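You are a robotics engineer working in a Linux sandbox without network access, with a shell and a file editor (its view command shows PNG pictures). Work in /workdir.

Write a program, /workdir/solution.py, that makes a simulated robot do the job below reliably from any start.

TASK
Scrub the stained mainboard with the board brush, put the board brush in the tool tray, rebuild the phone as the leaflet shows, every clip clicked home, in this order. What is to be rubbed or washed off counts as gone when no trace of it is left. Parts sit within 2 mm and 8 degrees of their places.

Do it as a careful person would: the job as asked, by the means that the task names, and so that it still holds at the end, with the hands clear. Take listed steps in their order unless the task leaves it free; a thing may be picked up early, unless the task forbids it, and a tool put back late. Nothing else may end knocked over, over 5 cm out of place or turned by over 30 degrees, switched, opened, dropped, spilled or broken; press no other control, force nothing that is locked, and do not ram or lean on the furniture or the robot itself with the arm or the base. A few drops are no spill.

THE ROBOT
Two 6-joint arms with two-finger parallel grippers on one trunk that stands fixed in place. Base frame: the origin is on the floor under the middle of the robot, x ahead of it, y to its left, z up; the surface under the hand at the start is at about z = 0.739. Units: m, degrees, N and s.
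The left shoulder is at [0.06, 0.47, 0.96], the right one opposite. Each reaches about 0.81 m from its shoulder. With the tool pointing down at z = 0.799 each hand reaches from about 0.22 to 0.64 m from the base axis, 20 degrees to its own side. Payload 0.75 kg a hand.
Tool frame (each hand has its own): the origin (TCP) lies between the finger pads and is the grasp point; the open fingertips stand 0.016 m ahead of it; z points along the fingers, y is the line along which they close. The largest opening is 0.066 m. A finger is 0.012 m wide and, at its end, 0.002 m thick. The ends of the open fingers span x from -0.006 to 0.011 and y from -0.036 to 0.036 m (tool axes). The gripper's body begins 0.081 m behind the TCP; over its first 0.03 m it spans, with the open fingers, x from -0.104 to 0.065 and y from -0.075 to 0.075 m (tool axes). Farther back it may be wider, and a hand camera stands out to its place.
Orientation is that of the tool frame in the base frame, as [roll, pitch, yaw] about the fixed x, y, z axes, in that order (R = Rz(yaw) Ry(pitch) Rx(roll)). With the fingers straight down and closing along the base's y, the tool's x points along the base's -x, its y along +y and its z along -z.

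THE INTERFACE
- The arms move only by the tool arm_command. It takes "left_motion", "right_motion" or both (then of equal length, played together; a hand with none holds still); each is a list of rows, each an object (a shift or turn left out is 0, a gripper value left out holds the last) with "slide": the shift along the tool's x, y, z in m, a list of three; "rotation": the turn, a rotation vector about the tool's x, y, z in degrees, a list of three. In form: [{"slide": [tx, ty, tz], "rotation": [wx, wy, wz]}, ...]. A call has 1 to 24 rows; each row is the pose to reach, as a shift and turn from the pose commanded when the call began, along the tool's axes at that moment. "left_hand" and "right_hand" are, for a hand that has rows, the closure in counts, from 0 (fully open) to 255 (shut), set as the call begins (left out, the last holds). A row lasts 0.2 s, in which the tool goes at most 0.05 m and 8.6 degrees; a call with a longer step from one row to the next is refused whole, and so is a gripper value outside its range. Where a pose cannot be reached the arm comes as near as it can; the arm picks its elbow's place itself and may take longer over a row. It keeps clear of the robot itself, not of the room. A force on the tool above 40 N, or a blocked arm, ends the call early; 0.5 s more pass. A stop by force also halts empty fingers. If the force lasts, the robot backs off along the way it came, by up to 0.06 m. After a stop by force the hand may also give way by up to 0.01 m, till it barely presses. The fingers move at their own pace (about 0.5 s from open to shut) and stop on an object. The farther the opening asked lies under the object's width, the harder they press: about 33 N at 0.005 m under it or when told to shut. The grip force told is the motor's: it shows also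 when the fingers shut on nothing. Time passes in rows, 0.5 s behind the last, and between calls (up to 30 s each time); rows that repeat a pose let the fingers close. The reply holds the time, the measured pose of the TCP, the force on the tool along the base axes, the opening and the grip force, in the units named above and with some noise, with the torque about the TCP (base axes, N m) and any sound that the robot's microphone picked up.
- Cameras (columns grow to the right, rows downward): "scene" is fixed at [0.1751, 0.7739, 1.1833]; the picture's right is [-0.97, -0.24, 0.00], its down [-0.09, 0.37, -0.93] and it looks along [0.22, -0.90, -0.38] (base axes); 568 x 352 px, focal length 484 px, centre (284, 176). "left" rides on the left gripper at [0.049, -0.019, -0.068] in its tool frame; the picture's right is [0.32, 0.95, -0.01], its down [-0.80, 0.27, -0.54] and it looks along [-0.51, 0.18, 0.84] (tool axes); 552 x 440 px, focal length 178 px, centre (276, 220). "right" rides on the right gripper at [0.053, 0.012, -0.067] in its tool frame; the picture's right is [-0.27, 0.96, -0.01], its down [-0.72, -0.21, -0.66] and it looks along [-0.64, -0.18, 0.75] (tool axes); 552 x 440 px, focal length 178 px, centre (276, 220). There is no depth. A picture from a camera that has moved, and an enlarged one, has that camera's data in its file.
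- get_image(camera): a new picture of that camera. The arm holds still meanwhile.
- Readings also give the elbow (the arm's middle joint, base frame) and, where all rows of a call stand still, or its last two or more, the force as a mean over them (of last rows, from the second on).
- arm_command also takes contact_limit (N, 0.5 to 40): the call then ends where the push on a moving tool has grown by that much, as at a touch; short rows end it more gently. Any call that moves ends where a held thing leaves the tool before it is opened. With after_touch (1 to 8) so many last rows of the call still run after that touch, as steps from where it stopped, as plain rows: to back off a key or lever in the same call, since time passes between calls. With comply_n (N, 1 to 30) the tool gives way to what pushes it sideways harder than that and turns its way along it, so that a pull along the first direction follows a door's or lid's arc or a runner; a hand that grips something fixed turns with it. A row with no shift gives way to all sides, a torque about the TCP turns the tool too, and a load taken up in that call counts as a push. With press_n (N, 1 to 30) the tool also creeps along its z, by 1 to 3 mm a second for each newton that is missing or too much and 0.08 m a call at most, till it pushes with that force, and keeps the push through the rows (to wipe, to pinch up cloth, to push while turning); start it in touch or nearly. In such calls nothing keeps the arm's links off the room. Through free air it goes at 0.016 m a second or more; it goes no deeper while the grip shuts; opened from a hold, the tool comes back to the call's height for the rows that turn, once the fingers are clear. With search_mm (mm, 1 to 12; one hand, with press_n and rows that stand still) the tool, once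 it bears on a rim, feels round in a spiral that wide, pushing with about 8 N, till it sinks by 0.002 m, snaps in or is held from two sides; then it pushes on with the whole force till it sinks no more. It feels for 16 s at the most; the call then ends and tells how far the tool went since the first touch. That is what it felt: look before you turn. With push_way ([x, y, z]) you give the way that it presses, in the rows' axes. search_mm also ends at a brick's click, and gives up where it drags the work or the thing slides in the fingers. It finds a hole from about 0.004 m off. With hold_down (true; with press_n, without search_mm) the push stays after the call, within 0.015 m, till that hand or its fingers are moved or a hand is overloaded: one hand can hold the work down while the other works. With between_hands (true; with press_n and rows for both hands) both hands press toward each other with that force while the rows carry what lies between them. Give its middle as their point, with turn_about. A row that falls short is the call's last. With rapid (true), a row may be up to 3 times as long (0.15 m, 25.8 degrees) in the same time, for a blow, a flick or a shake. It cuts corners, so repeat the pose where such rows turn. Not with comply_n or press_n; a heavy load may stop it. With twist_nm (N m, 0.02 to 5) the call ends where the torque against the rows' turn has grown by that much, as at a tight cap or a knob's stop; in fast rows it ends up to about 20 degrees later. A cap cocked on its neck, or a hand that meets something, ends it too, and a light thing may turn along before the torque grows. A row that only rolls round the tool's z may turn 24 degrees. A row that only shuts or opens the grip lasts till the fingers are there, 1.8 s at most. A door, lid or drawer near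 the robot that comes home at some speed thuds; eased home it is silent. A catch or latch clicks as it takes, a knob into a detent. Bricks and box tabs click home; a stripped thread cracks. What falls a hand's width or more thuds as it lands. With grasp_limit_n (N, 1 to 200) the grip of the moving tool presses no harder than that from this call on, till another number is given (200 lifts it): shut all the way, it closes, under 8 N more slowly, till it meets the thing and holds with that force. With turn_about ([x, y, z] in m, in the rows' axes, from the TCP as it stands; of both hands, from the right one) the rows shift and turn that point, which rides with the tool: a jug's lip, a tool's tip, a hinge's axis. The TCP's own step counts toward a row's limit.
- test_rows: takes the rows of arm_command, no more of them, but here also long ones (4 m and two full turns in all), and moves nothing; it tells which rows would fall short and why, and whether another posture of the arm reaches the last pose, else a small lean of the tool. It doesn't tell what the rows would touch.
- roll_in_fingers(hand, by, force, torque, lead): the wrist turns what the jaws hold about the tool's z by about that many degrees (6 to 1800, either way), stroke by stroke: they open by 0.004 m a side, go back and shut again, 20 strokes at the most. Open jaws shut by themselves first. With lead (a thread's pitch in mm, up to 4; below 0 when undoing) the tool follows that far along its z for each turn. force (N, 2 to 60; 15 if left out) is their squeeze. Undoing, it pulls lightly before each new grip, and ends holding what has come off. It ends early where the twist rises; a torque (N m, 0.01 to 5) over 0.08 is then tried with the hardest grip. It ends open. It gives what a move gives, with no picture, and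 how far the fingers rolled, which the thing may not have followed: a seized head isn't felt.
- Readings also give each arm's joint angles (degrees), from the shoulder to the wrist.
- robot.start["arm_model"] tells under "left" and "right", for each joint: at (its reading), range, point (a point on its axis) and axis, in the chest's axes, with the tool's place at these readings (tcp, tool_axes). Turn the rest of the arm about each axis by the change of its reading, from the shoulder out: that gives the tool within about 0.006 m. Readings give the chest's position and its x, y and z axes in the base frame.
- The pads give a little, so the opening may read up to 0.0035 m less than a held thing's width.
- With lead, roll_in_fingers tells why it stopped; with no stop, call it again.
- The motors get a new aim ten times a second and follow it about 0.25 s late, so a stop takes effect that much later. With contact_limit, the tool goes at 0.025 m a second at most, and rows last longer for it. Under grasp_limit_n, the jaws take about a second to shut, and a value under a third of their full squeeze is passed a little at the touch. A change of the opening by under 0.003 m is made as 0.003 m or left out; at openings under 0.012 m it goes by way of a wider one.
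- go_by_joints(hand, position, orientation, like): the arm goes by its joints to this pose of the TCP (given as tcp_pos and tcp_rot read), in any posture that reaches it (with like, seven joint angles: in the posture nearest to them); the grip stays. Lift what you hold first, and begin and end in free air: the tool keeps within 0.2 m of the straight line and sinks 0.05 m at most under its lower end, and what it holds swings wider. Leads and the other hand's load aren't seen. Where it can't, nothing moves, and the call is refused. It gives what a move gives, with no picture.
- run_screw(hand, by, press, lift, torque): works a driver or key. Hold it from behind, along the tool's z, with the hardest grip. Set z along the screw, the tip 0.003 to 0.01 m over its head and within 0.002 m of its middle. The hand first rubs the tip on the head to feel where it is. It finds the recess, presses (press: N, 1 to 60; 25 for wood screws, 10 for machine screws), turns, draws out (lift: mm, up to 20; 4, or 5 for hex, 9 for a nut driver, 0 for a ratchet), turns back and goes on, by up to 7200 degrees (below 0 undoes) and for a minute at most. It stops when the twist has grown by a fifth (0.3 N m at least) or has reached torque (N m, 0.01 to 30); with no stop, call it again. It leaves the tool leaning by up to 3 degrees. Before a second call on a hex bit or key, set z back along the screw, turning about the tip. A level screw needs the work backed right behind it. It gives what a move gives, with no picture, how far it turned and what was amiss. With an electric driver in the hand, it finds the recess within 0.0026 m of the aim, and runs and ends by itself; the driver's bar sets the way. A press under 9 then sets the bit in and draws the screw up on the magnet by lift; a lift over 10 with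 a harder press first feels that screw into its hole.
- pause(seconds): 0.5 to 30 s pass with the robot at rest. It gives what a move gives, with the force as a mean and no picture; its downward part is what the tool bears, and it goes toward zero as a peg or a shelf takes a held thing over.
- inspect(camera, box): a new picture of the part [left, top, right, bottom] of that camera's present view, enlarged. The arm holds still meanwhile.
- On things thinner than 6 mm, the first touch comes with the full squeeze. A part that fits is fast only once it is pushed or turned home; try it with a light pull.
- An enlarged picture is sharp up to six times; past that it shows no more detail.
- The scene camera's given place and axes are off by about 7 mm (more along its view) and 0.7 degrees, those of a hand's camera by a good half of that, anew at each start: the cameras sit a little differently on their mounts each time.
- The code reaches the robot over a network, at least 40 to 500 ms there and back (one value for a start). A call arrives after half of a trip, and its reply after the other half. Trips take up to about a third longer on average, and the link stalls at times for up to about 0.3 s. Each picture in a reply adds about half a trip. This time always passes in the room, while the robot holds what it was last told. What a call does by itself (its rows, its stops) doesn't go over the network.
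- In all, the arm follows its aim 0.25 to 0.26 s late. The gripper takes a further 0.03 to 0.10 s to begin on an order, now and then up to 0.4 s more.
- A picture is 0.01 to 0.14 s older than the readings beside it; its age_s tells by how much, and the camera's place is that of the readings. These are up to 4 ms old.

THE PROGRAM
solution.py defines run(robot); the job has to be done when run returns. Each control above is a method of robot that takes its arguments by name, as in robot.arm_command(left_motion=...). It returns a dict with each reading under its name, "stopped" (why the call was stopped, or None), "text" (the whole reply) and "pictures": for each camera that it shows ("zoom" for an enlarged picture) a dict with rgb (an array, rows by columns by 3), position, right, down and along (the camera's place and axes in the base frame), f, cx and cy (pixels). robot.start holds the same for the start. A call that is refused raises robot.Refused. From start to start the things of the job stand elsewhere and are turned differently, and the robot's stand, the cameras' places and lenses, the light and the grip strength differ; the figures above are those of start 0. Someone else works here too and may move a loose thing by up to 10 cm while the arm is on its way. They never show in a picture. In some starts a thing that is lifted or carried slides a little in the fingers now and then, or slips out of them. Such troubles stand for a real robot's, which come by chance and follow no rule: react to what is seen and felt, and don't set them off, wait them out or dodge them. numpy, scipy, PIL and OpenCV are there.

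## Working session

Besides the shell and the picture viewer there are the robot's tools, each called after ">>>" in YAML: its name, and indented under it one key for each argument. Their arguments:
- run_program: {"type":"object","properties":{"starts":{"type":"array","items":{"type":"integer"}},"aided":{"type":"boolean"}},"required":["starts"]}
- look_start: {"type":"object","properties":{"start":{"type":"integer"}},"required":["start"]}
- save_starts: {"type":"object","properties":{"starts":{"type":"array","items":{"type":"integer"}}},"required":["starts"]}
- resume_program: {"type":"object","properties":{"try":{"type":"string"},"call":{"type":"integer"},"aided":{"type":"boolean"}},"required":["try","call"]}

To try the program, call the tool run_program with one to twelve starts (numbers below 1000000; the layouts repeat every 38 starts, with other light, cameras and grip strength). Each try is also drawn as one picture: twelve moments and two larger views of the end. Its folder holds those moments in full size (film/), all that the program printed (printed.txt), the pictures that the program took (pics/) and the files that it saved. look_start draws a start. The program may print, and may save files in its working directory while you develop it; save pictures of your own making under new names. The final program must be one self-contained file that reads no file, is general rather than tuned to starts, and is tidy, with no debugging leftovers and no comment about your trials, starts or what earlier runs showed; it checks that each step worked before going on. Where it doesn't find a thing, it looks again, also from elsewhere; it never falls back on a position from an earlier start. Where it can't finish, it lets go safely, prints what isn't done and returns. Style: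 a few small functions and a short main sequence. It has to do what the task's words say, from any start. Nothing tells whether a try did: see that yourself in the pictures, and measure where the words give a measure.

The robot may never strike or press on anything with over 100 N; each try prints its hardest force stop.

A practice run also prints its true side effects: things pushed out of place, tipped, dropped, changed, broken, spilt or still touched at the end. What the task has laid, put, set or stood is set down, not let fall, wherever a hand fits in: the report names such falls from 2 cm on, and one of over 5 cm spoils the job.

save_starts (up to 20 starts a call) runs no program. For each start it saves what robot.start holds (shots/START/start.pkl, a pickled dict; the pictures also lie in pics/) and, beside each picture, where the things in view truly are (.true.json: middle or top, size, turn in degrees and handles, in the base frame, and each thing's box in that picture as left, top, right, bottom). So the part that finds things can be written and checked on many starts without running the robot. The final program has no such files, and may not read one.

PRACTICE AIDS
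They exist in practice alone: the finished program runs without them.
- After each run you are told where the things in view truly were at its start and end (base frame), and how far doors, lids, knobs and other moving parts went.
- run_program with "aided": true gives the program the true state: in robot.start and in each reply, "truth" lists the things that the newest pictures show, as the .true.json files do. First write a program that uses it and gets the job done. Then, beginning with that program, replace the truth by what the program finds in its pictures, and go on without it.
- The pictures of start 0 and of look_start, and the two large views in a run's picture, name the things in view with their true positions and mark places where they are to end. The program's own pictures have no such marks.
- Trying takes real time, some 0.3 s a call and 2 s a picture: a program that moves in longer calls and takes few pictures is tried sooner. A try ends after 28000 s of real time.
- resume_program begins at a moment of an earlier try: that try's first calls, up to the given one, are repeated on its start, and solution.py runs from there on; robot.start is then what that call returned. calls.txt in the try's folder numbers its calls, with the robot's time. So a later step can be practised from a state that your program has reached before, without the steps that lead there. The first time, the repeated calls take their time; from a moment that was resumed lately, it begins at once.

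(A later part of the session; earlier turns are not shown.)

```bash
cd /workdir; cat src/h_bench.py src/i_job.py
```

```text
# --------------------------------------------------------------- the bench

ROUGHLY = 21     # how far off a scan may place a thing
Finding = namedtuple("Finding", "score pose roll sights")


class Scan:
    """A sharp picture of a square of the table from high above, kept to be searched."""

    def __init__(self, arm, aim, height=290, turn=0):
        aim, self.half = np.r_[aim[:2], arm.belief.table + POST], 0.43 * (height + 85)
        travel(arm, overlook(arm, aim, height, turn), opening=66)
        self.plane = pose(aim - self.half / 5 * unit(arm.tool[:3, 0] * [1, 1, 0]))
        arm.snap()
        for corner in box(self.half, self.half):
            arm.snap(apply(self.plane, [*corner, 0]), 1.3 * self.half)
        self.view, eye = arm.sight()[0].flattened(inv(arm.eye) @ self.plane, self.half + 35, 0.7)
        self.eye = arm.eye @ eye
        self.spots = self.survey(1.6).spots(8)
        DEBUG.scan(self, arm)

    def survey(self, cell, spot=None):
        plane, half = (inv(self.eye) @ self.plane, self.half + 30 * cell) if spot is None else (spot, 16)
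        return Survey(self.view, plane, half, cell, TRAY_WHITE)

    def find(self, thing):
        """Where a thing may lie, as (likeness, pose)."""
        shape, lies = thing.shape, thing.lies(1.6)
        if shape.radius < 12:
            found = [max((self.survey(0.7, spot).find(shape, yaws, 1, attitude)[0] for attitude, yaws in lies[:2]), key=first)
                     for spot in self.spots]
        else:
            found = self.survey(np.clip(shape.radius / 30, 1.2, 2)).find(shape, lies[0][1], 2)
        return [(likeness, self.eye @ T) for likeness, T in found]


class Watch:
    """A sight of the table all along the way of a carry, to tell by later where a thing has got to."""

    def __init__(self, item, carry):
        self.item, self.arm, self.origin = item, carry.arm, item.middle
        self.ends = np.array([item.middle, apply(carry.end, TIP)])
        self.ends[:, 2] = carry.arm.belief.table + POST
        self.before = self.look()

    def look(self):
        arm, middle, way = self.arm, self.ends.mean(0), self.ends[1] - self.ends[0]
        travel(arm, overlook(arm, middle, 260, wrap(heading(middle - SHOULDER[arm.side]) + 90 - heading(way), 180)), opening=66)
        arm.snap()
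        for point in np.linspace(*self.ends, 1 + round(norm(way) / 150)):
            arm.snap(point, 280)
        return arm.sight()

    def changes(self):
        """Points at which something has come or gone, the thing's old place last."""
        radius, after = self.item.shape.radius, self.look()
        DEBUG.watch(self, after)
        points = changes(self.before, after, pose(self.ends.mean(0)), np.ptp(self.ends, axis=0).max() / 2 + 160, radius)
        return sorted(points[:4], key=lambda point: norm((point - self.origin)[:2]) < 3 + radius / 2)


def candidates(scans, thing, passed):
    """Points where the scans suggest a thing, the likeliest first, but none near the points passed."""
    points = []
    for likeness, T in sorted((found for scan in scans for found in scan.find(thing)), key=first, reverse=True):
        if all(norm((T[:3, 3] - point)[:2]) > 12 for point in points + passed):
            points.append(apply(T, thing.shape.face * Z))
    return points


class Bench:
    """The two arms and what they know of the things before them."""

    def __init__(self, robot):
        self.belief = Belief(739)
        self.arms, self.arm = [Arm(robot, self.belief, side) for side in ("left", "right")], None
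        self.phone, self.parts = Thing("phone frame", Shape(JIG_TOP + FRAME)), phone_parts()
        self.brush = Item("board brush", 1, HEAD_GRIP, 11, 5)
        self.brush.roughness = np.array([1.5, 0.7, 1.5, 8, 1, 0.7])
        self.brush.sides = {roll: Shape(prisms) for roll, prisms in BRUSH_SIDES.items()}
        self.fitted, self.scans, self.emptied, self.room, self.watch = list(FRAME), [], [], None, None

    @property
    def clicks(self):
        return sum(arm.clicks for arm in self.arms)

    def use(self, arm):
        """Make this the working arm, and take the other one out of its way."""
        if arm is not self.arm:
            if self.arm:
                self.arm.go(aloft(self.arm, self.arm.tool), in_reach(self.arm, aloft(self.arm, self.arm.tool, 130), 60))
            self.arm = None
            for each in sorted(self.arms, key=lambda a: a is arm):
                each.swing(hand_pose([330, (0.6 if each is arm else 0.85) * SHOULDER[each.side][1], 930], 0))
            self.arm = arm
        return arm

    def arm_for(self, point):
        spans = [norm((point - SHOULDER[arm.side])[:2]) for arm in self.arms]
        return self.use(self.arm if self.arm and spans[self.arms.index(self.arm)] < 640 else self.arms[np.argmin(spans)])

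    def find_phone(self, arm):
        for aim in ((440, -50), (420, -250), (420, 150)):
            for likeness, T in Scan(arm, aim).find(self.phone):
                DEBUG.say("phone?", likeness, as_vector(T))
                self.belief.put(self.phone, raised(T, self.belief.table + JIG - T[2, 3]), [30, 30, 0, .02, .02, 5])
                travel(arm, overlook(arm, T[:3, 3], 160))
                if look(arm, self.phone, least=0.55, within=40, yaws=np.add.outer([0, 180], [-6, -3, 0, 3, 6]).ravel()):
                    return
        raise Trouble("the phone frame is not to be seen")

    def view_fingers(self, arm):
        """Learn where the camera sits from its view of the fingers."""
        good = 0
        for x, share in ((330, 0.32), (380, 0.6), (350, 0.1)):
            travel(arm, overlook(arm, np.r_[x, share * SHOULDER[arm.side][1], self.belief.table], 90))
            for opening in (33.13, 66, 8.02):
                arm.grip(opening)
                arm.fingers.shape = Fingers(opening - 0.1)
                for side in (-1, 1) if opening > 30 else (0,):
                    arm.snap(apply(arm.tool, TIP + [0, side * opening / 2, -5]), 45)
                good += arm.see(arm.fingers, 0.65) > 0
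            if good > 1:
                return
        raise Trouble(f"the {arm.side} camera does not make out the fingers")

    def calibrate(self, arm):
        """Learn the errors of an arm's joints from views of the phone."""
        self.view_fingers(arm)
        good = 0
        for distance, turn, lean in 2 * [(120, 0, 10), (85, 70, 0), (65, -60, 15), (55, 0, 35), (60, 0, -10)]:
            travel(arm, overlook(arm, self.phone.pose[:3, 3], distance if good else 120, turn, lean), opening=66)
            for x in (-45, 45):
                arm.snap(apply(self.phone.pose, x * X), 120)
            good += arm.see(self.phone, 0.55, within=40) > 0
            if good == 5:
                return
        raise Trouble(f"the {arm.side} camera does not make out the phone frame")

    def survey(self, turn=0):
        """Scans of the whole bench."""
        scans = []
        for arm in sorted(self.arms, key=lambda a: a is not self.arm):
            inner, outer = self.phone.pose[1, 3] + ([130, 380] if arm.side == "left" else [-110, -290])
            for aim in ((290, inner), (460, inner), (630, inner), (610, outer), (440, outer), (270, outer)):
                scans.append(Scan(self.use(arm), aim, turn=turn))
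        return scans

    def get_bearings(self):
        for arm in self.arms:
            self.belief.loosen(arm.slot, self.belief.ARM_DOUBT)
        self.find_phone(self.use(self.arms[1]))
        for arm in self.arms[::-1]:
            self.calibrate(self.use(arm))
            arm.fence = self.phone.pose[1, 3] - 420
            DEBUG.say("cal", self.belief.state[arm.slot], self.belief.table, as_vector(self.phone.pose))
        self.scans = self.survey()
        self.stops(self.brush)

    # finding things

    def surface(self, points):
        """How high over the table the jig, or what is in the phone, comes up under these points."""
        points, shape = apply(inv(self.phone.pose), points), self.phone.shape
        return (JIG + shape.tops[shape.label(points)].clip(0)) * (abs(points[..., :2]) < [97, 55]).all(-1)

    def unlikely(self, hull, doubt):
        """What speaks against a thing at these points: that it would stick in what is under it, or float over that."""
        surface = self.surface(hull)
        gap = np.percentile(hull[:, 2] - self.belief.table - surface, 10)
        return 0.06 * max(0, -gap - doubt, gap - doubt - (2 if surface.all() else JIG))

    def landing(self, eye, point):
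        """Where a small thing that an eye sees in line with a point lies: on the jig, or else down by the trays."""
        high, low = (eye + (point - eye) * (self.belief.table + height - eye[2]) / (point - eye)[2]
                     for height in (JIG + 7, TRAY + 2))
        return high if self.surface(high) else low

    def leads(self, item):
        """Where to look for an item: lists of points, the score that it takes there, and how far off they may be."""
        if item.pose is None:
            yield candidates(self.scans, item, self.emptied)[:5], 1.1, ROUGHLY
        else:
            last = np.r_[item.middle[:2], max(item.middle[2], self.belief.table + self.surface(item.middle) + 2)]
            yield [last], 1.1, 20
            if self.watch and self.watch.item is item:
                self.use(self.watch.arm)
                item.traces += [self.landing(self.arm.eye[:3, 3], point) for point in self.watch.changes()]
                self.watch = None
            yield item.traces, 0.8, 5 + item.shape.radius / 3
            for turn in (0, 70):
                yield candidates([Scan(self.arm_for(last), last, 240, turn)], item, [])[:3], 1.1, ROUGHLY
            yield [last], 0.85, 20
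        item.loose = True
        for turn in (25, -25):
            yield candidates(self.survey(turn), item, [])[:7], 1.05, ROUGHLY

    def sights(self, item, point, height, turn=0):
        """Two sights of a point, from either side."""
        arm, sights = self.arm_for(point), []
        for side in (-17, 17):
            travel(arm, viewpoint(arm, overlook(arm, point, height, turn), point, side), opening=66)
            arm.snap(point, 2 * item.shape.radius + 65)
            sights.append(arm.sight())
        return sights

    def make_out(self, item, sights, point, within):
        """The best fit of an item near a point, on whichever side it may lie."""
        doubt, findings = norm(sights[0][1][:3, 3] - point) / 45, []
        for roll in item.sides if item.loose else [0]:
            item.shape = item.sides[roll]
            findings.append(Finding(*recognise(item, sights, point, within, lambda hull: self.unlikely(hull, doubt)), roll, sights))
        return max(findings, key=first)

    def inspect(self, item, point, within):
        """Look closely for an item near a point: first from high up if that is a rough one, and all round if in doubt."""
        height = 45 + item.shape.radius
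        if within == ROUGHLY:
            found = self.make_out(item, self.sights(item, point, 280), point, within)
            DEBUG.inspected(self, item, point, 280, found)
            if found.score < 0.8:
                return found._replace(score=0)
            point = apply(found.pose, item.shape.face * Z)
        found = self.make_out(item, self.sights(item, point, height), point, within)
        DEBUG.inspected(self, item, point, height, found)
        if item.shape.radius < SHORT and 0.6 < found.score < 1.3 + 0.15 * (tilt(found.pose) > 20):
            found = self.make_out(item, found.sights + self.sights(item, point, height, 100), point, within)
            DEBUG.inspected(self, item, point, height, found)
            doubtful = item.small and within > 12 and found.score > 0.85
            rivals = [part for part in self.parts if doubtful and part.small and part is not item]
            if any(self.make_out(rival, found.sights, found.pose[:3, 3], 3).score > found.score for rival in rivals):
                DEBUG.say("RIVAL")
                return found._replace(score=0)
        letdowns = sum(norm(found.pose[:2, 3] - place) < 5 for place in item.sightings)
        return found._replace(score=found.score - 0.1 * min(letdowns, 2))

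    def locate(self, item):
        """Find an item and measure how it lies."""
        for points, least, within in self.leads(item):
            best = Finding(0, None, 0, [])
            for point in points:
                if best.score < least + 0.2 and min(norm((point - shoulder)[:2]) for shoulder in SHOULDER.values()) < 770:
                    best = max(best, self.inspect(item, point, within), key=first)
            if best.score > least:
                T, item.roll, item.shape = best.pose, best.roll, item.sides[best.roll]
                slope = min(np.ptp(apply(T, item.shape.corners())[:, 2]) - 1, T[2, 3] - self.belief.table)
                flat = tilt(T) < 20 and slope < item.shape.radius / 20
                self.belief.put(item, level(T) if flat else T, [1.5, 1.5, 1.5, *[0.2 if flat else 3] * 2, 2])
                item.clutter = Clutter(item, best.sights)
                self.emptied.append(item.middle)
                return
        raise Lost(f"the {item.name} is nowhere to be seen")

    def find_tool_tray(self):
        """The pose of the floor of the long green tray, and its length and width."""
        for shift in ((-170, -170), (-170, -270), (-170, -50), (-70, -170), (-170, 150), (0, -300)):
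            aim = np.maximum(self.phone.pose[:3, 3] + [*shift, 0], [280, -np.inf, 0])
            scan = Scan(self.arm_for(aim), aim, 330, heading(aim - SHOULDER[self.arm.side]))
            red, green, blue = cv2.split(np.log(scan.survey(1).image))
            for least in (0.04, 0.09, 0.14, 0.2):
                mask = cv2.morphologyEx(np.uint8(green > np.maximum(red, blue) + least), cv2.MORPH_OPEN, np.ones((3, 3)))
                for contour in cv2.findContours(mask, cv2.RETR_EXTERNAL, cv2.CHAIN_APPROX_SIMPLE)[0]:
                    centre, size, yaw = cv2.minAreaRect(contour)
                    if 195 < max(size) < 280 and 50 < min(size) < 85 and cv2.contourArea(contour) > 0.9 * np.prod(size):
                        centre = apply(scan.plane, [*np.subtract(centre, len(mask) / 2), TRAY - POST])
                        DEBUG.say("tray", centre, np.round(size), round(yaw), least)
                        return pose(centre, (yaw + 90 * (size[1] > size[0])) * Z), np.array([max(size), min(size)])
        raise Lost("the tool tray is nowhere to be seen")

    def stops(self, item):
        """Level poses of an item on bare table, which is told by the colour around the jig."""
        if not self.arm.load:
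            aim = self.phone.pose[:3, 3] * [0.75, 0.4, 0]
            scan = Scan(self.arm, aim, 330, heading(aim - SHOULDER[self.arm.side]))
            survey = scan.survey(3)
            hue = np.log(cv2.GaussianBlur(survey.image, (0, 0), 0.7)) @ [[1, 0, 0], [-1, 1, 0.25], [0, -1, 0]]
            self.grid = np.diag([1 / 3, 1 / 3, 1, 1]) @ pose(np.full(3, 1.5 * len(hue))) @ inv(scan.plane)
            rim = self.cells(apply(self.phone.pose, np.c_[disc(2) * [135, 95], np.zeros(32)]), hue)
            bare = norm(hue - np.median(hue[rim][survey.shown[rim]], 0), axis=2) < 0.13
            bare = np.uint8(bare & survey.shown & ((features(survey.image)[..., 2:] ** 2).sum(2) < 0.3))
            if item.pose is not None and apply(item.pose, item.shape.corners())[:, 2].max() < self.belief.table + 3:
                own = apply(item.pose, item.shape.corners() + 11 * np.sign(item.shape.corners()))
                cv2.fillPoly(bare, [np.int32(apply(self.grid, own)[:, :2])], 1)
            self.room = 3 * np.subtract(*(cv2.distanceTransform(mask, cv2.DIST_L2, 3) for mask in (bare, 1 - bare)))
            DEBUG.room(survey.image, self.room)
        random, corners = np.random.default_rng(len(self.emptied)), item.shape.corners()
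        spots = random.uniform([230, -260, self.belief.table], [self.phone.pose[0, 3] + 30, 260, self.belief.table], (4000, 3))
        spots = spots[np.argsort(-self.room[self.cells(spots, self.room)].clip(0, 30), kind="stable")[:400]]
        places = np.array([pose(spot, yaw * Z) for spot in spots for yaw in np.arange(random.uniform(0, 15), 360 / item.fold, 15)])
        outline = np.concatenate([np.linspace(corners, np.roll(corners, k, 0), 10) for k in (1, 2)]).reshape(-1, 3)
        room = self.room[self.cells(spread(places, outline), self.room)].min(1)
        return random.permutation(places[room >= min(14, np.sort(room)[-60 - 60 * item.stops_made:][0])])[:240]

    def cells(self, points, image):
        cells = apply(self.grid, points).astype(int).clip(0, len(image) - 1)
        return cells[..., 1], cells[..., 0]


# ----------------------------------------------------------------- the job

TRIES = 8
MISHAPS = Trouble, ValueError, IndexError, cv2.error     # the last three come of pictures that show too little


def take(bench, item, goals):
    """Get an item that has been located into a hand that can bring it to one of the goals. Gives that carry."""
    for _ in range(10):
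        item.sightings.append(item.pose[:2, 3])
        carry, direct = plan_leg(bench, item, goals)
        if carry.arm is None:
            raise Trouble(f"no arm can carry the {item.name} to its place")
        DEBUG.say("plan", item.name, carry.arm.side, "direct" if direct else "STOP", np.round(hand_angles(carry.start)),
                  np.round(hand_angles(carry.end)), carry.width, "cost %.1f" % carry.cost)
        bench.use(carry.arm)
        bench.watch = Watch(item, carry)
        if pick(item, carry) and direct:
            check_load(carry.arm)
            return carry
        if direct:
            raise Trouble(f"the {item.name} sits askew in the fingers")
        set_down(carry.arm, carry.end, bench.belief.table)
        bench.locate(item)
    raise Trouble(f"the {item.name} does not come to lie the right way")


def recover(bench):
    """After a step that failed: get the working hand empty and into free air."""
    arm = bench.arm
    if arm is None:
        return
    item = arm.load
    if item and arm.opening > 2 and "left the tool" not in str(arm.reply["stopped"]):
        item.laid = False
        arm.rise(8)
        arm.swing(in_reach(arm, aloft(arm, arm.tool), 30))
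        ends = bench.stops(item) @ inv(level(item.place)) @ arm.tool
        cost = effort(bench, ends)[bench.arms.index(arm)]
        for k in np.argsort(cost)[:np.isfinite(cost).sum()]:
            if route(arm, arm.tool, aloft(arm, ends[k])):
                return set_down(arm, ends[k], bench.belief.table)
    if item:
        arm.load = None
        bench.belief.put(item, raised(item.place, bench.belief.table + TRAY - item.foot), np.full(6, 10))
    arm.grip(min(66, arm.opening + 6))
    arm.rise(max(10, bench.belief.table + 60 - arm.tip[2]), pace=8)
    arm.swing(in_reach(arm, raised(arm.tool, 10), 30))


def persist(bench, step, *arguments):
    """Try a step till it works."""
    for attempt in range(TRIES):
        try:
            if attempt:
                recover(bench)
            return step(bench, *arguments)
        except MISHAPS as trouble:
            DEBUG.trouble(trouble)
            if attempt == TRIES - 1:
                raise


def stains(arm, board, T):
    """Look at the board past the brush from two sides. Gives the points of it that are browner than its own colours."""
    points, grid = [], np.dstack(np.meshgrid(*2 * [np.arange(-33, 33, 0.5)]))
    labels = np.array([board.shape.label(grid + shift) for shift in disc(2)[::4]])
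    arm.belief.loosen(board.slot, [1, 1, 0, 0, 0, 1])
    for side in (-30, 30):
        travel(arm, viewpoint(arm, T, apply(board.pose, BOARD_MIDDLE), side))
        if not look(arm, board, within=8, hiding=[arm.load]):
            continue
        image, shown = top_view(arm.view, board.seen @ pose(2.5 * Z), 33, 0.5)
        bare, metal = (shown & np.isin(labels, kinds).all(0) for kinds in ([1], [2, 3]))
        if bare.sum() > 3000 and metal.any():
            redness = image[bare, 0] / image[bare, 2]
            teal = np.median(image[bare][redness < np.percentile(redness, 33)], 0)
            brown = bare * (image @ unit(np.cross(teal, np.median(image[metal], 0)))) / norm(teal)
            points.append(grid[percentile_filter(brown, 35, 7) > 0.02])
    DEBUG.say("stains", [len(p) for p in points])
    if not points:
        raise Trouble(f"the {board.name} is not where it was")
    return np.concatenate(points)


def scrub(bench, board):
    """Brush the board till no stain shows and then once more, and lay the brush back."""
    brush = bench.brush
    bench.locate(board)
    middle = apply(board.pose, BOARD_MIDDLE)
    yaw = heading(min((middle - shoulder for shoulder in SHOULDER.values()), key=norm))
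    bench.locate(brush)
    carry = take(bench, brush, [pose(middle, yaw * Z) @ inv(BRISTLES)])
    for _ in range(6):
        left = stains(carry.arm, board, carry.end)
        spot = np.r_[np.mean([*left, BOARD_MIDDLE[:2]], 0), BOARD_MIDDLE[2]]
        rub(carry.arm, pose(apply(board.pose, spot), yaw * Z))
        if not len(left):
            return set_down(carry.arm, carry.start, bench.belief.table)
    raise Trouble(f"the stain does not come off the {board.name}")


def stow(bench, brush):
    """Put the brush in the tool tray."""
    brush.grips, brush.waist = HANDLE_GRIPS, 8
    tray, _ = bench.find_tool_tray()
    bench.locate(brush)
    carry = take(bench, brush, [tray @ pose(y * Y, yaw * Z) for y in (-5, 0, 5) for yaw in (0, 180)])
    set_down(carry.arm, carry.end, tray[2, 3])
    tray, size = bench.find_tool_tray()
    bench.locate(brush)
    if (abs(apply(inv(tray) @ brush.pose, brush.shape.corners())) > [*size / 2, 8]).any():
        raise Trouble(f"the {brush.name} does not lie in the tool tray")


def lay_finger_on(bench, part):
    """Touch a part in the phone. Gives how much higher it feels than it will be when it is home."""
    arm, T, opening = plan_touch(bench, part)
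    aim = tied(T, bench.phone)
    examine(bench.use(arm), bench.phone, T, [part], spare=2)
    height = touch(arm, aim(), opening)
    DEBUG.say("touch", arm.side, arm.tip - apply(aim(), TIP), "height %.2f" % height)
    return height


def settle(bench, part):
    """Slide a part that lies about its seat into it and press it, till it looks right and has clicked or lies low."""
    radius, pressed, slips = part.shape.radius, False, 0
    for attempt in range(9):
        clicked = part.clip and bench.clicks > part.clicks_before
        if clicked and not part.thin:
            return
        error = misfit(bench.arm, bench.phone, part)
        if error is None or slips == 2:
            part.laid = clicked
            raise Trouble(f"the {part.name} is not at its seat")
        askew = max(norm(error[:2]) / 1.15, norm(error[3:5]) / (2 + 60 / radius), abs(error[5]) / 4)
        if clicked and askew < 1.5 + 0.1 * attempt:
            return
        if askew > 3 + radius / 8:
            break
        height = lay_finger_on(bench, part)
        arm, home = bench.arm, not part.clip and max(askew, height / (0.45 + radius / 100)) < 1 + attempt / 12
        if height < -1.5:
            home, slips = False, slips + 1
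        elif not home and (askew > 1 or pressed and (norm(error[:2]) > 0.5 or not part.clip)):
            way = part.pose[:3, :2] @ (np.radians([error[4], -error[3]]) * radius / 2 - error[:2])
            arm.drag(unit(way * [1, 1, 0]) * (norm(error[:2]) + (0 if part.thin and part.clip else 0.7)), -error[5])
            pressed = False
        elif not home:
            press(arm, 30 if part.clip else 20 if part.small else 10)
            pressed = True
        arm.rise(12, pace=5)
        if home:
            return
    part.stuck = not (part.clip and bench.clicks > part.clicks_before)
    raise Trouble(f"the {part.name} does not go home")


def install(bench, part):
    """Put a part in the phone. One that lies about its seat already is only taken out if it is stuck there."""
    phone = bench.phone
    phone.shape = Shape(JIG_TOP * part.broad + bench.fitted)
    if part.clicks_before is None:
        part.clicks_before = bench.clicks
    if not part.laid:
        bench.locate(part)
    if part.stuck or not part.laid:
        part.laid = part.stuck = False
        carry = take(bench, part, [phone.pose @ seat for seat in part.seats])
        lay_in(carry.arm, phone, part.seats[carry.goal])
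    settle(bench, part)
    part.loose = False
    bench.fitted += moved(part.shape.prisms, part.nearest_seat(inv(phone.pose) @ part.pose))


def steps(bench):
    """The job, as what each step is called, its function and what that is about."""
    board = next(part for part in bench.parts if "mainboard" in part.name)
    return ([("looking over the bench", Bench.get_bearings), (f"scrubbing the {board.name}", scrub, board),
             (f"putting away the {bench.brush.name}", stow, bench.brush)]
            + [(f"fitting the {part.name}", install, part) for part in bench.parts])


def run(robot):
    bench = Bench(robot)
    to_do = steps(bench)
    try:
        while to_do:
            persist(bench, *to_do[0][1:])
            to_do.pop(0)
        print("The job is done.")
    except (Lost, *MISHAPS) as mishap:
        print(f"Giving up, as {mishap}. Not done: {', '.join(step[0] for step in to_do)}.")
    with suppress(*MISHAPS):
        persist(bench, recover)
        bench.use(None)
```

```bash
cd /workdir; for s in 160 164; do W=150 ./sm.sh 043 "TROUBLE\|FAILED" 2>/dev/null | awk -v s="$s" '/start/{p=($0~s)} p' | head -40; done; cat sm.sh sh.sh rs.sh mk.sh; cat x10.py
```

```text
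== 043_start160
[1001 1318s] TROUBLE the wide is not where it was
[1534 2065s] FAILED main the main camera is nowhere to be seen
[2276 2947s] TROUBLE stopped in row 3 (left hand): the held thing left the tool; the commanded pose is now the measured one
== 043_start164
[763 1007s] TROUBLE the selfie is not at its seat
[814 1122s] TROUBLE the selfie is not where it was
[1210 1766s] TROUBLE the coin motor has swung round in the fingers
[1612 2369s] TROUBLE the wide does not go home
[2887 3875s] TROUBLE the fingers missed the fingerprint sensor
[2916 3909s] TROUBLE the fingerprint sensor is not where it was
[2977 3971s] TROUBLE the fingers missed the fingerprint sensor
[3018 4020s] TROUBLE stopped in row 4 (left hand): the held thing left the tool; the commanded pose is now the measured one
[3058 4068s] TROUBLE stopped in row 4 (left hand): the held thing left the tool; the commanded pose is now the measured one
[3100 4115s] TROUBLE stopped in row 4 (left hand): the held thing left the tool; the commanded pose is now the measured one
[3249 4293s] TROUBLE stopped in row 2 (left hand): the force on the tool passed its limit at 40 N (the readings are from after the stop); the commande
[3432 4518s] TROUBLE no arm can carry the bezel to its place
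[3448 4538s] TROUBLE no arm can carry the bezel to its place
[3464 4558s] TROUBLE no arm can carry the bezel to its place
[3480 4579s] TROUBLE no arm can carry the bezel to its place
[3496 4599s] TROUBLE no arm can carry the bezel to its place
[3512 4619s] TROUBLE no arm can carry the bezel to its place
[3528 4639s] TROUBLE no arm can carry the bezel to its place
[3544 4659s] TROUBLE no arm can carry the bezel to its place
[3544 4659s] FAILED bezel no arm can carry the camera bezel to its place
#!/bin/bash
# sm.sh RUNprefix [pattern]: short summary
for d in /workdir/runs/$1*; do echo "== ${d##*/}"; grep -h "${2:-CHECKP\|TROUBLE\|MISFIT\|OFFSET\|height\|Error\|Lost\|pop}" $d/log.txt | sed 's/  */ /g; s/CHECKPOINT/CK/; s/\[ /[/g; s/ \]/]/g; s/\. / /g; s/ camera//; s/stained //' | cut -c1-${W:-130}; done
#!/bin/bash
# sh.sh RUNPREFIX START from to [pattern-to-drop]: log lines between calls
awk -v a=$3 -v b=$4 '{n=substr($1,2)+0; if (substr($1,1,1)=="[" && n>=a && n<=b) print}' /workdir/runs/$1_start$2/log.txt | grep -v "${5:-steer\|  rub\|   drag}" | sed 's/ sd \[.*//; s/  */ /g; s/\[ /[/g; s/ \]/]/g; s/\. / /g; s/ camera//; s/stained //; s/ [0-9]*s\]/]/; s/ pic [0-9]*//' | cut -c1-${W:-140}
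#!/bin/bash
# rs.sh TRY CALL LAST [extra.py]: build solution.py that resumes from that checkpoint
echo "RES,CALL,LAST='$1',$2,${3:-99}" > /tmp/res.py; /workdir/mk.sh x_common.py /tmp/res.py x10.py $4 $5
#!/bin/bash
# usage: mk.sh experiment.py
cd /workdir; cat src/a_math.py src/b_shapes.py src/c_vision.py src/d_parts.py src/e_arm.py src/f_plan.py src/g_hand.py src/h_bench.py src/i_job.py src/z_debug.py "$@" > solution.py; python3 -c "import solution"

import traceback,glob
def resumed(robot):
    """the checkpoint whose arms stand like the robot's now"""
    for f in sorted(glob.glob('/workdir/runs/%s/ck*.pkl'%RES)):
        if f.endswith('ck%d.pkl'%CALL): return DEBUG.restore(robot,f)
def refresh(b):
    b.belief.lasting=[0,*b.arms[0].slot,*b.arms[1].slot]
    new=phone_parts()
    for p,n in zip(b.parts,new):
        for k,v in n.__dict__.items():
            if k not in ('pose','hand','slot','clutter','misses'): setattr(p,k,v)
def main(robot):
    if robot.start['time_s']>1: b,k0=resumed(robot);refresh(b)
    else: b,k0=Bench(robot),0;b.get_bearings()
    steps=[(scrub,b.parts[5]),(stow,b.brush)]+[(install,p) for p in b.parts]
    for k,(f,p) in list(enumerate(steps))[k0:]:
        DEBUG.checkpoint((b,k),'%d %s cpu %d'%(k,p.name,time.process_time()))
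        if k>LAST: return
        try: persist(b,f,p)
        except (Lost,*MISHAPS) as e: say("FAILED",p.name,e);recover(b)
    b.use(None);DEBUG.checkpoint((b,99),'end')
    for p in b.parts: say('END',p.name,*DEBUG.rel(p.name),'want',p.seats[0][:3,3])
def run(robot):
    try: main(DEBUG.wrap(robot))
    except Exception: say(traceback.format_exc()[-900:])
```

```bash
cd /workdir; cat src/c_vision.py
```

```text
# ------------------------------------------------------------------ seeing

SHORT = 25      # the radius up to which a thing can come to rest on its edge


def camera_pose(picture):
    T = pose(np.array(picture["position"]) * 1000)
    T[:3, :3] = Rotation.from_matrix(np.stack([picture[axis] for axis in ("right", "down", "along")], 1)).as_matrix()
    return T


class View:
    """Pictures that one camera took without moving. Points are in the camera's axes."""

    def __init__(self):
        self.pictures, self.screens = [], []

    def add(self, picture):
        image = cv2.GaussianBlur(np.float32(picture["rgb"]), (0, 0), 0.7) + 12
        self.pictures.append((picture["f"], np.array([picture["cx"], picture["cy"]]) - 0.5, image))
        self.pictures.sort(key=lambda p: -p[0])

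    def screen_off(self, bodies, keep=False):
        """Leave out what lies behind these convex bodies."""
        self.screens = self.screens if keep else []
        for corners in bodies:
            corners = np.c_[corners[:, :2], corners[:, 2].clip(3)]
            hull = corners[cv2.convexHull(np.float32(corners[:, :2] / corners[:, 2:]), returnPoints=False)[:, 0]]
            self.screens.append(unit(np.cross(np.roll(hull, -1, 0), hull)))

    def flattened(self, plane, half, cell):
        """A view with just a square of a plane in it, as an eye far over it would see that; and this eye's pose."""
        image, shown = top_view(self, plane, half, cell)
        view, far = View(), 1e4
        view.pictures = [(far / cell, np.full(2, (len(image) - 1) / 2), np.where(shown[..., None], image, np.nan)[::-1].copy())]
        return view, plane @ pose(far * Z, 180 * X)

    def clear(self, points, margin=0.5):
        free = points[:, 2] > 10
        for normals in self.screens:
            free &= (points @ normals.T).max(1) > margin
        return free

    def sample(self, points):
        """The colours at rows of points, each row from the sharpest picture that holds it, and its focal length."""
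        rays = points[..., :2] / np.maximum(points[..., 2:], 1)
        colours, focal = np.full(points.shape, 12, np.float32), np.zeros(len(points))
        for f, centre, image in self.pictures:
            pixels = np.float32(rays * f + centre)
            inside = (focal == 0) & ((pixels > 1) & (pixels < np.array(image.shape[1::-1]) - 2)).all((1, 2))
            if inside.any():
                colours[inside], focal[inside] = cv2.remap(image, pixels[inside], None, cv2.INTER_LINEAR), f
        return colours, focal


class Edges:
    """How well the pictures show each edge point of a shape, at steps across the edge."""

    def __init__(self, view, edges, T, reach, step):
        points, ways, change = (part[view.clear(apply(T, edges[0]))] for part in edges)
        seen, along = apply(T, points), ways @ T[:3, :3].T
        across = unit(np.cross(seen, along))
        self.step, self.offsets = step, step * np.arange(-round(reach / step), round(reach / step) + 1)
        line = seen[:, None] + across[:, None] * self.offsets[:, None]
        colours, focal = view.sample(np.concatenate([line + s * along[:, None] for s in (-.3, 0, .3)], 1))
        ok = focal > 0
        colours = colours[ok].reshape(-1, 3, len(self.offsets), 3).mean(1)
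        slope = 3 * gaussian_filter1d(colours, 1.2, axis=1, order=1, mode="nearest")
        self.pixel = seen[ok, 2] / focal[ok]
        contrast = slope / colours * np.maximum(1, self.pixel / step)[:, None, None]
        expected = np.nan_to_num(change[ok])[:, None]
        fitting = np.where(norm(expected, axis=2) > 0.5, (1.5 * (unit(contrast) * unit(expected)).sum(2) + .3).clip(0, 1), 1)
        power = (contrast ** 2).sum(2)
        self.score, self.strength = fitting * power / (power + 0.2 ** 2), fitting * norm(slope, axis=2)
        self.weight = np.where(norm(change[ok], axis=1) < 0.3, 0.3, 1)
        self.points, across = points[ok], across[ok] @ T[:3, :3]
        self.slopes = np.c_[across, np.radians(np.cross(self.points, across))]

    def nearest(self, spread):
        """The offset of the likeliest edge at each point, and its score."""
        m, rows = self.strength, np.arange(len(self.strength))
        peak = np.pad((m[:, 1:-1] > m[:, :-2]) & (m[:, 1:-1] >= m[:, 2:]), ((0, 0), (1, 1)))
        merit = peak * self.score * np.sqrt(m) * np.exp(-0.5 * (self.offsets / spread) ** 2)
        k = merit.argmax(1).clip(1, len(self.offsets) - 2)
        a, b, c = m[rows, k - 1], m[rows, k], m[rows, k + 1]
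        return (self.offsets[k] + self.step * (0.5 * (a - c) / (a - 2 * b + c - 1e-9)).clip(-1, 1),
                (peak * self.score)[rows, k])

    def best_move(self, covariance):
        """A random search, within the prior, for the small motion that puts most points on edges."""
        random, root = np.random.default_rng(0), np.linalg.cholesky(covariance)
        some = np.arange(0, len(self.score), len(self.score) // 300 + 1)
        slopes = self.slopes[some] @ root / self.step
        typical = np.sqrt((slopes ** 2).sum(1).mean())
        best = np.zeros((1, 6))
        for spread in (1.3, 0.6, 0.3, 0.15):
            score = gaussian_filter1d(self.score[some], max(0.5, typical * spread / 5), axis=1) * self.weight[some, None]
            tries = np.r_[best, best[np.arange(1200) % len(best)] + spread * random.normal(size=(1200, 6))]
            k = (tries @ slopes.T + len(self.offsets) / 2).astype(int).clip(0, len(self.offsets) - 1)
            merit = score[np.arange(len(some)), k].mean(1) - 0.002 * (tries ** 2).sum(1)
            best = tries[np.argsort(-merit)[:12]]
        return root @ best[0]


def refine(view, shape, T, prior, move, search):
    """Improve the motion from T to a shape in a view, first searching within a covariance.

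    Gives the share of the edges found, the motion, its information matrix and a narrower covariance to search.
    """
    start = T @ nudge(move)
    visible = shape.edges(inv(start)[:3, 3])
    edges = Edges(view, visible, start, 1, 1)
    if len(edges.pixel) < 12:
        return 0.0, move, np.zeros((6, 6)), None
    fine = max(0.12, np.percentile(edges.pixel, 25))
    spread = edges.slopes.T @ edges.slopes / len(edges.slopes)
    doubt = np.sqrt(np.trace(spread @ search))
    edges = Edges(view, visible, start, 3.5 * doubt + 3 * fine, max(fine, doubt / 12))
    if len(edges.pixel):
        move = as_vector(nudge(move) @ nudge(edges.best_move(search)))
    for reach in (max(6 * fine, doubt / 2), 5 * fine, 4 * fine, 3.5 * fine):
        edges = Edges(view, visible, T @ nudge(move), reach + fine, max(0.7 * fine, reach / 10))
        offset, score = edges.nearest(reach / 1.5)
        noise = np.hypot(0.07, 0.3 * edges.pixel) * np.sqrt(5 / shape.step)
        step = np.zeros(6)
        for _ in range(4):
            found = score / (1 + ((offset - edges.slopes @ step) / (reach / 2)) ** 2) ** 2
            weighted = edges.slopes.T * (found * edges.weight / noise ** 2)
            step = np.linalg.solve(weighted @ edges.slopes + prior, weighted @ offset - prior @ move)
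        move = as_vector(nudge(move) @ nudge(step))
    narrower = inv(prior + spread / (doubt / 4.5) ** 2) if doubt > 0.6 else None
    return found @ edges.weight / max(edges.weight.sum(), 10), move, weighted @ edges.slopes, narrower


def fit(view, shape, T, covariance, hint=None):
    """Match a shape near the pose T, or near a hinted pose that tells its bearing and turn."""
    prior, search, best = inv(covariance), covariance, (-1, np.zeros(6))
    if hint is not None:
        ray, told = unit(inv(T)[:3, :3] @ hint[:3, 3]), np.diag([0, 0, 0, 0, 0, 0.1])
        told[:3, :3] = (np.eye(3) - np.outer(ray, ray)) / shape.step ** 2
        search = inv(prior + told)
        best = -1, search @ told @ as_vector(inv(T) @ hint)
    while search is not None:
        *result, search = refine(view, shape, T, prior, best[1], search)
        best = max(best, result, key=first)
    return best


def top_view(view, plane, half, cell):
    """A square of a plane as seen from straight above, and where the pictures show it."""
    steps = np.arange(-round(half / cell), round(half / cell)) * cell
    steps = (steps[:, None] + cell * np.array([.25, .75])).ravel()
    points = np.float32(plane[:3, 3] + steps[:, None] * plane[:3, 0] + steps[:, None, None] * plane[:3, 1])
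    rays = points[..., :2] / np.maximum(points[..., 2:], 1)
    image, shown = np.ones(points.shape, np.float32), np.zeros(points.shape[:2], bool)
    for f, centre, picture in view.pictures[::-1]:
        pixels = np.float32(rays * f + centre)
        layer = cv2.remap(picture, pixels, None, cv2.INTER_LINEAR, borderValue=np.nan)
        inside = np.isfinite(layer[..., 0])
        if (inside & shown).any():
            layer *= image[inside & shown].mean(0) / layer[inside & shown].mean(0)
        image[inside], shown = layer[inside], shown | inside
    shown &= view.clear(points.reshape(-1, 3), 2).reshape(shown.shape)
    image, shown = (cv2.resize(np.float32(a), None, fx=.5, fy=.5, interpolation=cv2.INTER_AREA) for a in (image, shown))
    return image, cv2.erode(shown, np.ones((5, 5))) > 0.9


def features(image):
    """Per pixel: the direction of the edge there, and its signed steps in brightness and in two colour differences."""
    mix = np.float32([[.58, 1.4, -.8], [.58, 0, 1.6], [.58, -1.4, -.8]])
    tone = np.log(cv2.GaussianBlur(image, (0, 0), 0.6)) @ mix
    gx, gy = cv2.Sobel(tone, -1, 1, 0) / 4, cv2.Sobel(tone, -1, 0, 1) / 4
    scale = 1 / np.sqrt((gx ** 2 + gy ** 2).sum(2, keepdims=True) + 0.3 ** 2)
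    gx, gy = gx * scale, gy * scale
    return np.dstack([(gx ** 2 - gy ** 2).sum(2), 2 * (gx * gy).sum(2), gx, gy])


class Survey:
    """Searches a square of a plane for shapes that lie flat in it."""

    def __init__(self, view, plane, half, cell, background=None):
        self.plane, self.cell = plane, cell
        self.image, self.shown = top_view(view, plane, half, cell)
        self.size = cv2.getOptimalDFTSize(len(self.image))
        self.background = background or min(TRAY_WHITE, 1.3 * np.median(np.append(self.image[self.shown], 100)))
        seen = features(self.image) * self.shown[..., None]
        self.spectra = [self.spectrum(a) for a in (seen, (seen ** 2).sum(2), np.float32(self.shown))]

    @classmethod
    def near(cls, view, plane, shape, within):
        """A survey just large enough to find a shape within so many mm of the plane's origin."""
        return cls(view, plane, shape.radius + 5 * shape.step + within, shape.step)

    def spectrum(self, a):
        return fft.rfft2(a, (self.size, self.size), axes=(0, 1))

    def find(self, shape, yaws, count=1, attitude=np.eye(4)):
        """The best places of a shape, as (likeness, pose before the camera)."""
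        drawing = shape.drawing(self.cell, self.background, attitude)
        n, best, turn = len(drawing), -1, 0
        span = len(self.image) - n + 1
        for yaw in yaws:
            turned = cv2.warpAffine(drawing, cv2.getRotationMatrix2D(((n - 1) / 2,) * 2, -float(yaw), 1), (n, n),
                                    borderMode=cv2.BORDER_REPLICATE)
            model, area = features(turned[..., :3]), cv2.dilate(turned[..., 3], np.ones((7, 7)))
            power = (model ** 2).sum(2)
            products = [a * self.spectrum(b).conj() for a, b in zip(self.spectra, (model, area, power))]
            common, seen, shown = (fft.irfft2(p, (self.size, self.size))[:span, :span]
                                   for p in (products[0].sum(2), *products[1:]))
            likeness = 2 * common / (seen + np.maximum(shown, 0.7 * power.sum()))
            best, turn = np.maximum(best, likeness), np.where(likeness > best, yaw, turn)
        places = []
        for _ in range(count):
            row, column = np.unravel_index(best.argmax(), best.shape)
            x, y = (np.array([column, row]) + (1 - span) / 2) * self.cell
            T = pose([x, y, 0], turn[row, column] * Z) @ attitude
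            places.append((best[row, column], self.plane @ T @ pose(-shape.face * Z)))
            best = np.where(np.hypot(*(np.indices(best.shape).T - [row, column]).T) < n / 4, -1, best)
        return places

    def spots(self, count):
        """Places, as poses before the camera, where something small stands out from even ground."""
        def around(image, ring):
            return np.array([np.roll(image, np.round(shift / self.cell).astype(int), (0, 1)) for shift in ring])
        tone = np.log(self.image)
        ring = around(tone, disc(24)[::2])
        ground = np.median(ring, 0)
        inner, outer = (norm(a - ground, axis=3).clip(0, 0.6) for a in (around(tone, [*disc(3)[2::8], *disc(7)[::4]]), ring))
        rough, line = np.sort(outer, 0)[:12].mean(0), np.minimum(outer[:8], outer[8:]).max(0)
        merit = np.float32((inner.mean(0) - 2 * rough - line / 2) * around(self.shown, disc(20)[::4]).all(0))
        peaks = np.argwhere((merit == cv2.dilate(merit, np.ones((9, 9)))) & (merit > 0.08))
        peaks = peaks[np.argsort(-merit[tuple(peaks.T)])[:count]]
        return [self.plane @ pose([x, y, 0]) for y, x in (peaks + (1 - len(merit)) / 2) * self.cell]


def facing(point, eye):
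    """The plane through a point that lies square to an eye's view of it."""
    ray = unit(eye[:3, 3] - point)
    return pose(point, np.degrees(np.arccos(ray[2])) * unit(np.cross(Z, ray)))


def guesses(thing, view, eye, point, within):
    """For each way that a thing may lie: how like it something near the point looks, and its pose in the room."""
    flat, square_on = (Survey.near(view, inv(eye) @ plane, thing.shape, within) for plane in (pose(point), facing(point, eye)))
    found = [(flat if tilt(attitude) % 180 == 0 else square_on).find(thing.shape, yaws, 1, attitude)[0]
             for attitude, yaws in thing.lies()]
    return [(likeness, eye @ T) for likeness, T in found]


def resemblance(shape, sights, T):
    """How like a shape at the pose T some sights look."""
    planes = [facing(apply(T, shape.face * Z), eye) for _, eye in sights]
    return np.mean([Survey.near(view, inv(eye) @ plane, shape, 1.5).find(shape, [0], 1, spin(as_vector(inv(plane) @ T)[3:]))[0][0]
                    for (view, eye), plane in zip(sights, planes)])


def size_noise(T, share):
    """The covariance of a pose before the camera that comes of misjudging a thing's size by this share."""
    ray = np.r_[share * inv(T)[:3, 3], 0, 0, 0]
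    return np.outer(ray, ray)


def triangulate(shape, sights, T, depth, doubt):
    """Fit a shape near the pose T in several sights. Gives the share of its edges found, and its pose."""
    ray = np.r_[depth * unit((inv(T) @ sights[0][1])[:3, 3]), 0, 0, 0]
    P, qualities = np.diag(doubt) ** 2, []
    for view, eye in 2 * sights:
        P = P + (0.4 if len(sights) < 4 else 0.7) ** 2 * np.eye(6) + np.outer(ray, ray) * (len(qualities) < 2)
        S = P + size_noise(inv(eye) @ T, 0.016) + 0.3 ** 2 * np.eye(6)
        quality, move, information = fit(view, shape, inv(eye) @ T, S)
        T, P = T @ nudge(P @ np.linalg.solve(S, move)), P - P @ information @ inv(np.eye(6) + S @ information) @ P
        qualities.append(quality)
    return np.prod(qualities[len(sights):]) ** (1 / len(sights)), T


def off_colour(shape, sights, T):
    """How far the colours that some sights show on a shape at the pose T are from its own."""
    points, misses = np.concatenate(np.linspace(shape.hull, shape.hull.mean(0), 5)[1:]), [[0]]
    for view, eye in sights:
        seen = apply(inv(eye) @ T, points)
        labels, sides, _ = shape.cast((inv(T) @ eye)[:3, 3], points)
        colours, focal = view.sample(seen[:, None])
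        own = shape.colours[labels]
        miss, vivid = np.log(colours[:, 0]) - own, np.ptp(own, axis=1)
        light, hue = abs(miss.mean(1) + 0.3 * sides) - 0.7 - vivid / 2, np.ptp(miss, axis=1) - 0.3 - vivid / 2
        misses.append(np.nan_to_num(np.maximum(light, hue).clip(0, 0.5))[(labels > 0) & (focal > 0) & view.clear(seen)])
    return np.median(np.concatenate(misses))


def recognise(thing, sights, point, within, unlikely):
    """A score for the pose near the point that explains pairs of sights best, and that pose.

    A sight is a view and its eye; the function unlikely tells what else speaks against a pose.
    """
    def judge(likeness, order, T, depth):
        quality, T = triangulate(shape, order, T, depth, np.r_[.7, .7, .7, [10, 10, 6] / (1 + thing.roughness[3:])])
        DEBUG.guess(thing, likeness, quality, T)
        if shape.radius < SHORT:
            edge_on = np.mean([max(0, 1 - 2 * abs(unit((inv(T) @ eye)[:3, 3])[2])) for _, eye in sights])
            likeness = (0.7 * resemblance(shape, sights, T) + 0.3 * quality - thing.small * off_colour(shape, sights, T)
                        - 0.5 * thing.thin * edge_on + 0.1 * (tilt(T) < 20))
        return likeness + quality - unlikely(apply(T, shape.hull)), T

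    def evidence(result):
        score, T = result
        shown, usual = (len(shape.edges(eye)[0]) for eye in ((inv(T) @ sights[0][1])[:3, 3], np.array([20, 30, 150])))
        return score - 0.3 * max(0, 1 - shown / usual)

    shape, found = thing.shape, []
    for k in range(0, len(sights), 2):
        eyes = np.array([eye[:3, 3] for _, eye in sights[k:k + 2]])
        for pair in zip(*(guesses(thing, *sight, point, within) for sight in sights[k:k + 2])):
            rays = [apply(T, shape.face * Z) for _, T in pair] - eyes
            stretch, gap = np.linalg.lstsq(rays.T * [1, -1], eyes[1] - eyes[0], rcond=None)[:2]
            cross = gap.sum() < 2.5 ** 2 and abs(stretch - 1).max() < 0.25
            found += [(likeness, [sights[i ^ (k + n)] for i in range(len(sights))], pose(cross * (stretch[n] - 1) * rays[n]) @ T,
                       3.5 if cross else 8) for n, (likeness, T) in enumerate(pair)]
    found.sort(key=lambda guess: (round(tilt(guess[2])) % 180 > 0, -guess[0]))
    best = max((judge(*guess) for guess in found[:1 + 4 * len(sights)]), key=evidence)
    turns = [yaw * Z for yaw in range(0, 90, 15) if thing.fold == 4]
    turns += [12 * way * axis for axis in (X, Y) for way in (-1, 1) if shape.radius < SHORT and 15 < tilt(best[1]) < 165]
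    for turn in turns:
        best = max(best, judge(0, sights, best[1] @ spin(turn), 2), key=first)
    return best


def changes(before, after, plane, half, radius):
    """Points of a square of a plane at which two sights of it differ by something of this radius, the plainest first."""
    (then, shown_then), (now, shown) = (top_view(view, inv(eye) @ plane, half, 1) for view, eye in (before, after))
    then, now, near = np.log(then), np.log(now), np.ones((3, 3))
    now -= np.median((now - then)[shown & shown_then], 0)
    change = np.max([np.maximum(a - cv2.dilate(b, near), cv2.erode(b, near) - a) for a, b in ((now, then), (then, now))], (0, 3))
    merit = cv2.GaussianBlur((change.clip(0.08, 0.4) - 0.08) * (shown & shown_then), (0, 0), radius / 2.5)
    peaks = np.argwhere((merit == cv2.dilate(merit, np.ones(2 * [int(2 * radius)]))) & (merit > 0.01))
    DEBUG.changes(then, now, change, merit, peaks)
    return [apply(plane, [x, y, 0]) for y, x in peaks[np.argsort(-merit[tuple(peaks.T)])] + (1 - len(merit)) / 2]


class Clutter:
    """Where two sights show edges around a thing, which the fingers had better keep away from."""
    CELL = 0.8

    def __init__(self, thing, sights):
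        plane, maps = pose([*thing.middle[:2], thing.foot + 6]), []
        for view, eye in sights:
            view.screen_off([apply(inv(eye) @ thing.pose, thing.shape.hull)], keep=True)
            image, shown = top_view(view, inv(eye) @ plane, thing.shape.radius + 28, self.CELL)
            maps.append((features(image)[..., 2:] ** 2).sum(2) ** 2 * shown)
        self.frame, self.map = inv(plane) @ thing.pose, cv2.GaussianBlur(np.mean(maps, 0), (0, 0), 2)

    def __call__(self, points):
        cells = (apply(self.frame, points) / self.CELL + len(self.map) / 2).astype(int).clip(0, len(self.map) - 1)
        return self.map[cells[:, 1], cells[:, 0]].mean()


class Thing:
    """Something whose pose is tracked: in the room, or in the tool's axes while a hand holds it.

    fold tells in how many turns about its z it looks the same, roughness how far off its shape can make it seem,
    loose whether it may lie on another face, and seen where it last was before a camera.
    """
    roughness, loose, seen = np.zeros(6), False, None

    def __init__(self, name, shape, fold=1):
        self.name, self.shape, self.fold, self.pose, self.hand, self.slot = name, shape, fold, None, None, None

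    @property
    def place(self):
        return self.hand.tool @ self.pose if self.hand else self.pose

    @property
    def middle(self):
        return apply(self.place, self.shape.face * Z)

    @property
    def foot(self):
        return apply(self.place, self.shape.hull)[:, 2].min()

    def lies(self, coarse=1):
        """Attitudes and turns to search it in: upright; if it is loose, upside down; if also short, all between."""
        step, size = coarse * np.clip(130 / self.shape.radius, 3, 15), self.shape.radius if self.loose else np.inf
        return ([(spin(lean * X), np.arange(0, 360 / self.fold, step)) for lean in (0, 180)[:1 + (size < 50)]]
                + [(spin(lean * X) @ spin(side * Z), np.arange(0, 360, step)) for lean in (28, 55, 90, 125, 152)
                   for side in np.arange(0, 360 / self.fold, 45 if self.fold == 4 else 90) if size < SHORT])


class Belief:
    """A Kalman filter over the arms' errors, the height of the table and the poses of things."""
    # per arm: six joint offsets, three bends under weight, a shift of the shoulder and the camera's seat
    ARM_DOUBT = np.array([.7, 1.5, 2, 2.5, 2.5, 2, .7, 1.2, .4, 2, 2, 2, 2.7, 2.7, 5.5, .35, .35, .35])
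    ARM_DRIFT = np.array([0, 0, 0, .04, .04, .04, 0, 0, 0, .25, .25, .25, 0, 0, 0, 0, 0, 0])
    READING = np.diag([.1, .1, .1, .04, .04, .04]) ** 2

    def __init__(self, table):
        self.state, self.covariance, self.things = np.array([table], float), np.array([[12.0 ** 2]]), []
        self.lasting = [0]      # what only views of the phone and of the fingers may change

    @property
    def table(self):
        return self.state[0]

    def reserve(self, count):
        self.state, self.covariance = np.pad(self.state, (0, count)), np.pad(self.covariance, (0, count))
        return np.arange(len(self.state))[-count:]

    def loosen(self, slot, doubt):
        self.covariance[slot, slot] += np.square(doubt)

    def put(self, thing, T, doubt, hand=None):
        """Start a thing afresh. In the room, the doubt of its height counts from the table."""
        if thing.slot is None:
            thing.slot = self.reserve(6)
            self.things.append(thing)
        thing.pose, thing.hand, P = T, hand, self.covariance
        P[thing.slot], P[:, thing.slot] = 0, 0
        if hand is None:
            P[thing.slot[:3]] = np.outer(T[2, :3], P[0])
            P[:, thing.slot[:3]] = np.outer(P[:, 0], T[2, :3])
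        self.loosen(thing.slot, doubt)

    def expect(self, arm, thing):
        """The thing's pose before the arm's camera, how that depends on the state, and its covariance."""
        T = inv(arm.mount if thing.hand is arm else arm.eye) @ thing.pose
        H = np.zeros((6, len(self.state)))
        H[:, thing.slot], H[:, arm.slot[12:]] = np.eye(6), -adjoint(inv(T))
        noise = 1e-2 * self.READING
        if thing.hand is not arm:
            from_tool = adjoint(inv(arm.mount @ T))
            H[:, arm.slot[:12]] = -from_tool @ arm.sensitivity()
            noise = from_tool @ self.READING @ from_tool.T
        noise = noise + np.diag(thing.roughness) ** 2 + size_noise(T, 0.001 + 0.28 / thing.shape.radius)
        return T, H, H @ self.covariance @ H.T + noise

    def observe(self, arm, view, thing, least=0.35, hints=(None,)):
        """Match a thing in a view and learn from it if it is there. Gives the share of its edges found, or 0."""
        T, H, S = self.expect(arm, thing)
        quality, move, information = max((fit(view, thing.shape, T, S, hint) for hint in hints), key=first)
        surprise = np.sqrt(move @ inv(S) @ move)
        DEBUG.fit(arm, view, thing, T, S, move, quality, surprise)
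        if quality < least or surprise > 7:
            return 0
        thing.seen = T @ nudge(move)
        self.update(H, S, move, information, self.lasting if isinstance(thing, Item) else [])
        return quality

    def feel(self, arm, thing, higher):
        """Learn from a touch of the fingertips that a thing lies so much higher than it was thought to."""
        H, height = np.zeros((1, len(self.state))), thing.pose[2, 3] + higher
        H[0, thing.slot[:3]], H[0, arm.slot[:12]] = thing.pose[2, :3], -arm.tool[2, :3] @ arm.sensitivity()[:3]
        self.update(H, H @ self.covariance @ H.T + 0.1 ** 2, [higher], np.array([[1e4]]), self.lasting)
        thing.pose[2, 3] = height

    def update(self, H, S, move, information, frozen):
        PH = self.covariance @ H.T
        change, gain = PH @ np.linalg.solve(S, move), PH @ information @ inv(np.eye(len(S)) + S @ information) @ PH.T
        change[frozen] = gain[np.ix_(frozen, frozen)] = 0
        self.covariance -= gain
        self.covariance = (self.covariance + self.covariance.T) / 2 + np.diag(0.02 * change) ** 2
        self.state += change
        for thing in self.things:
            thing.pose = thing.pose @ nudge(change[thing.slot])
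```

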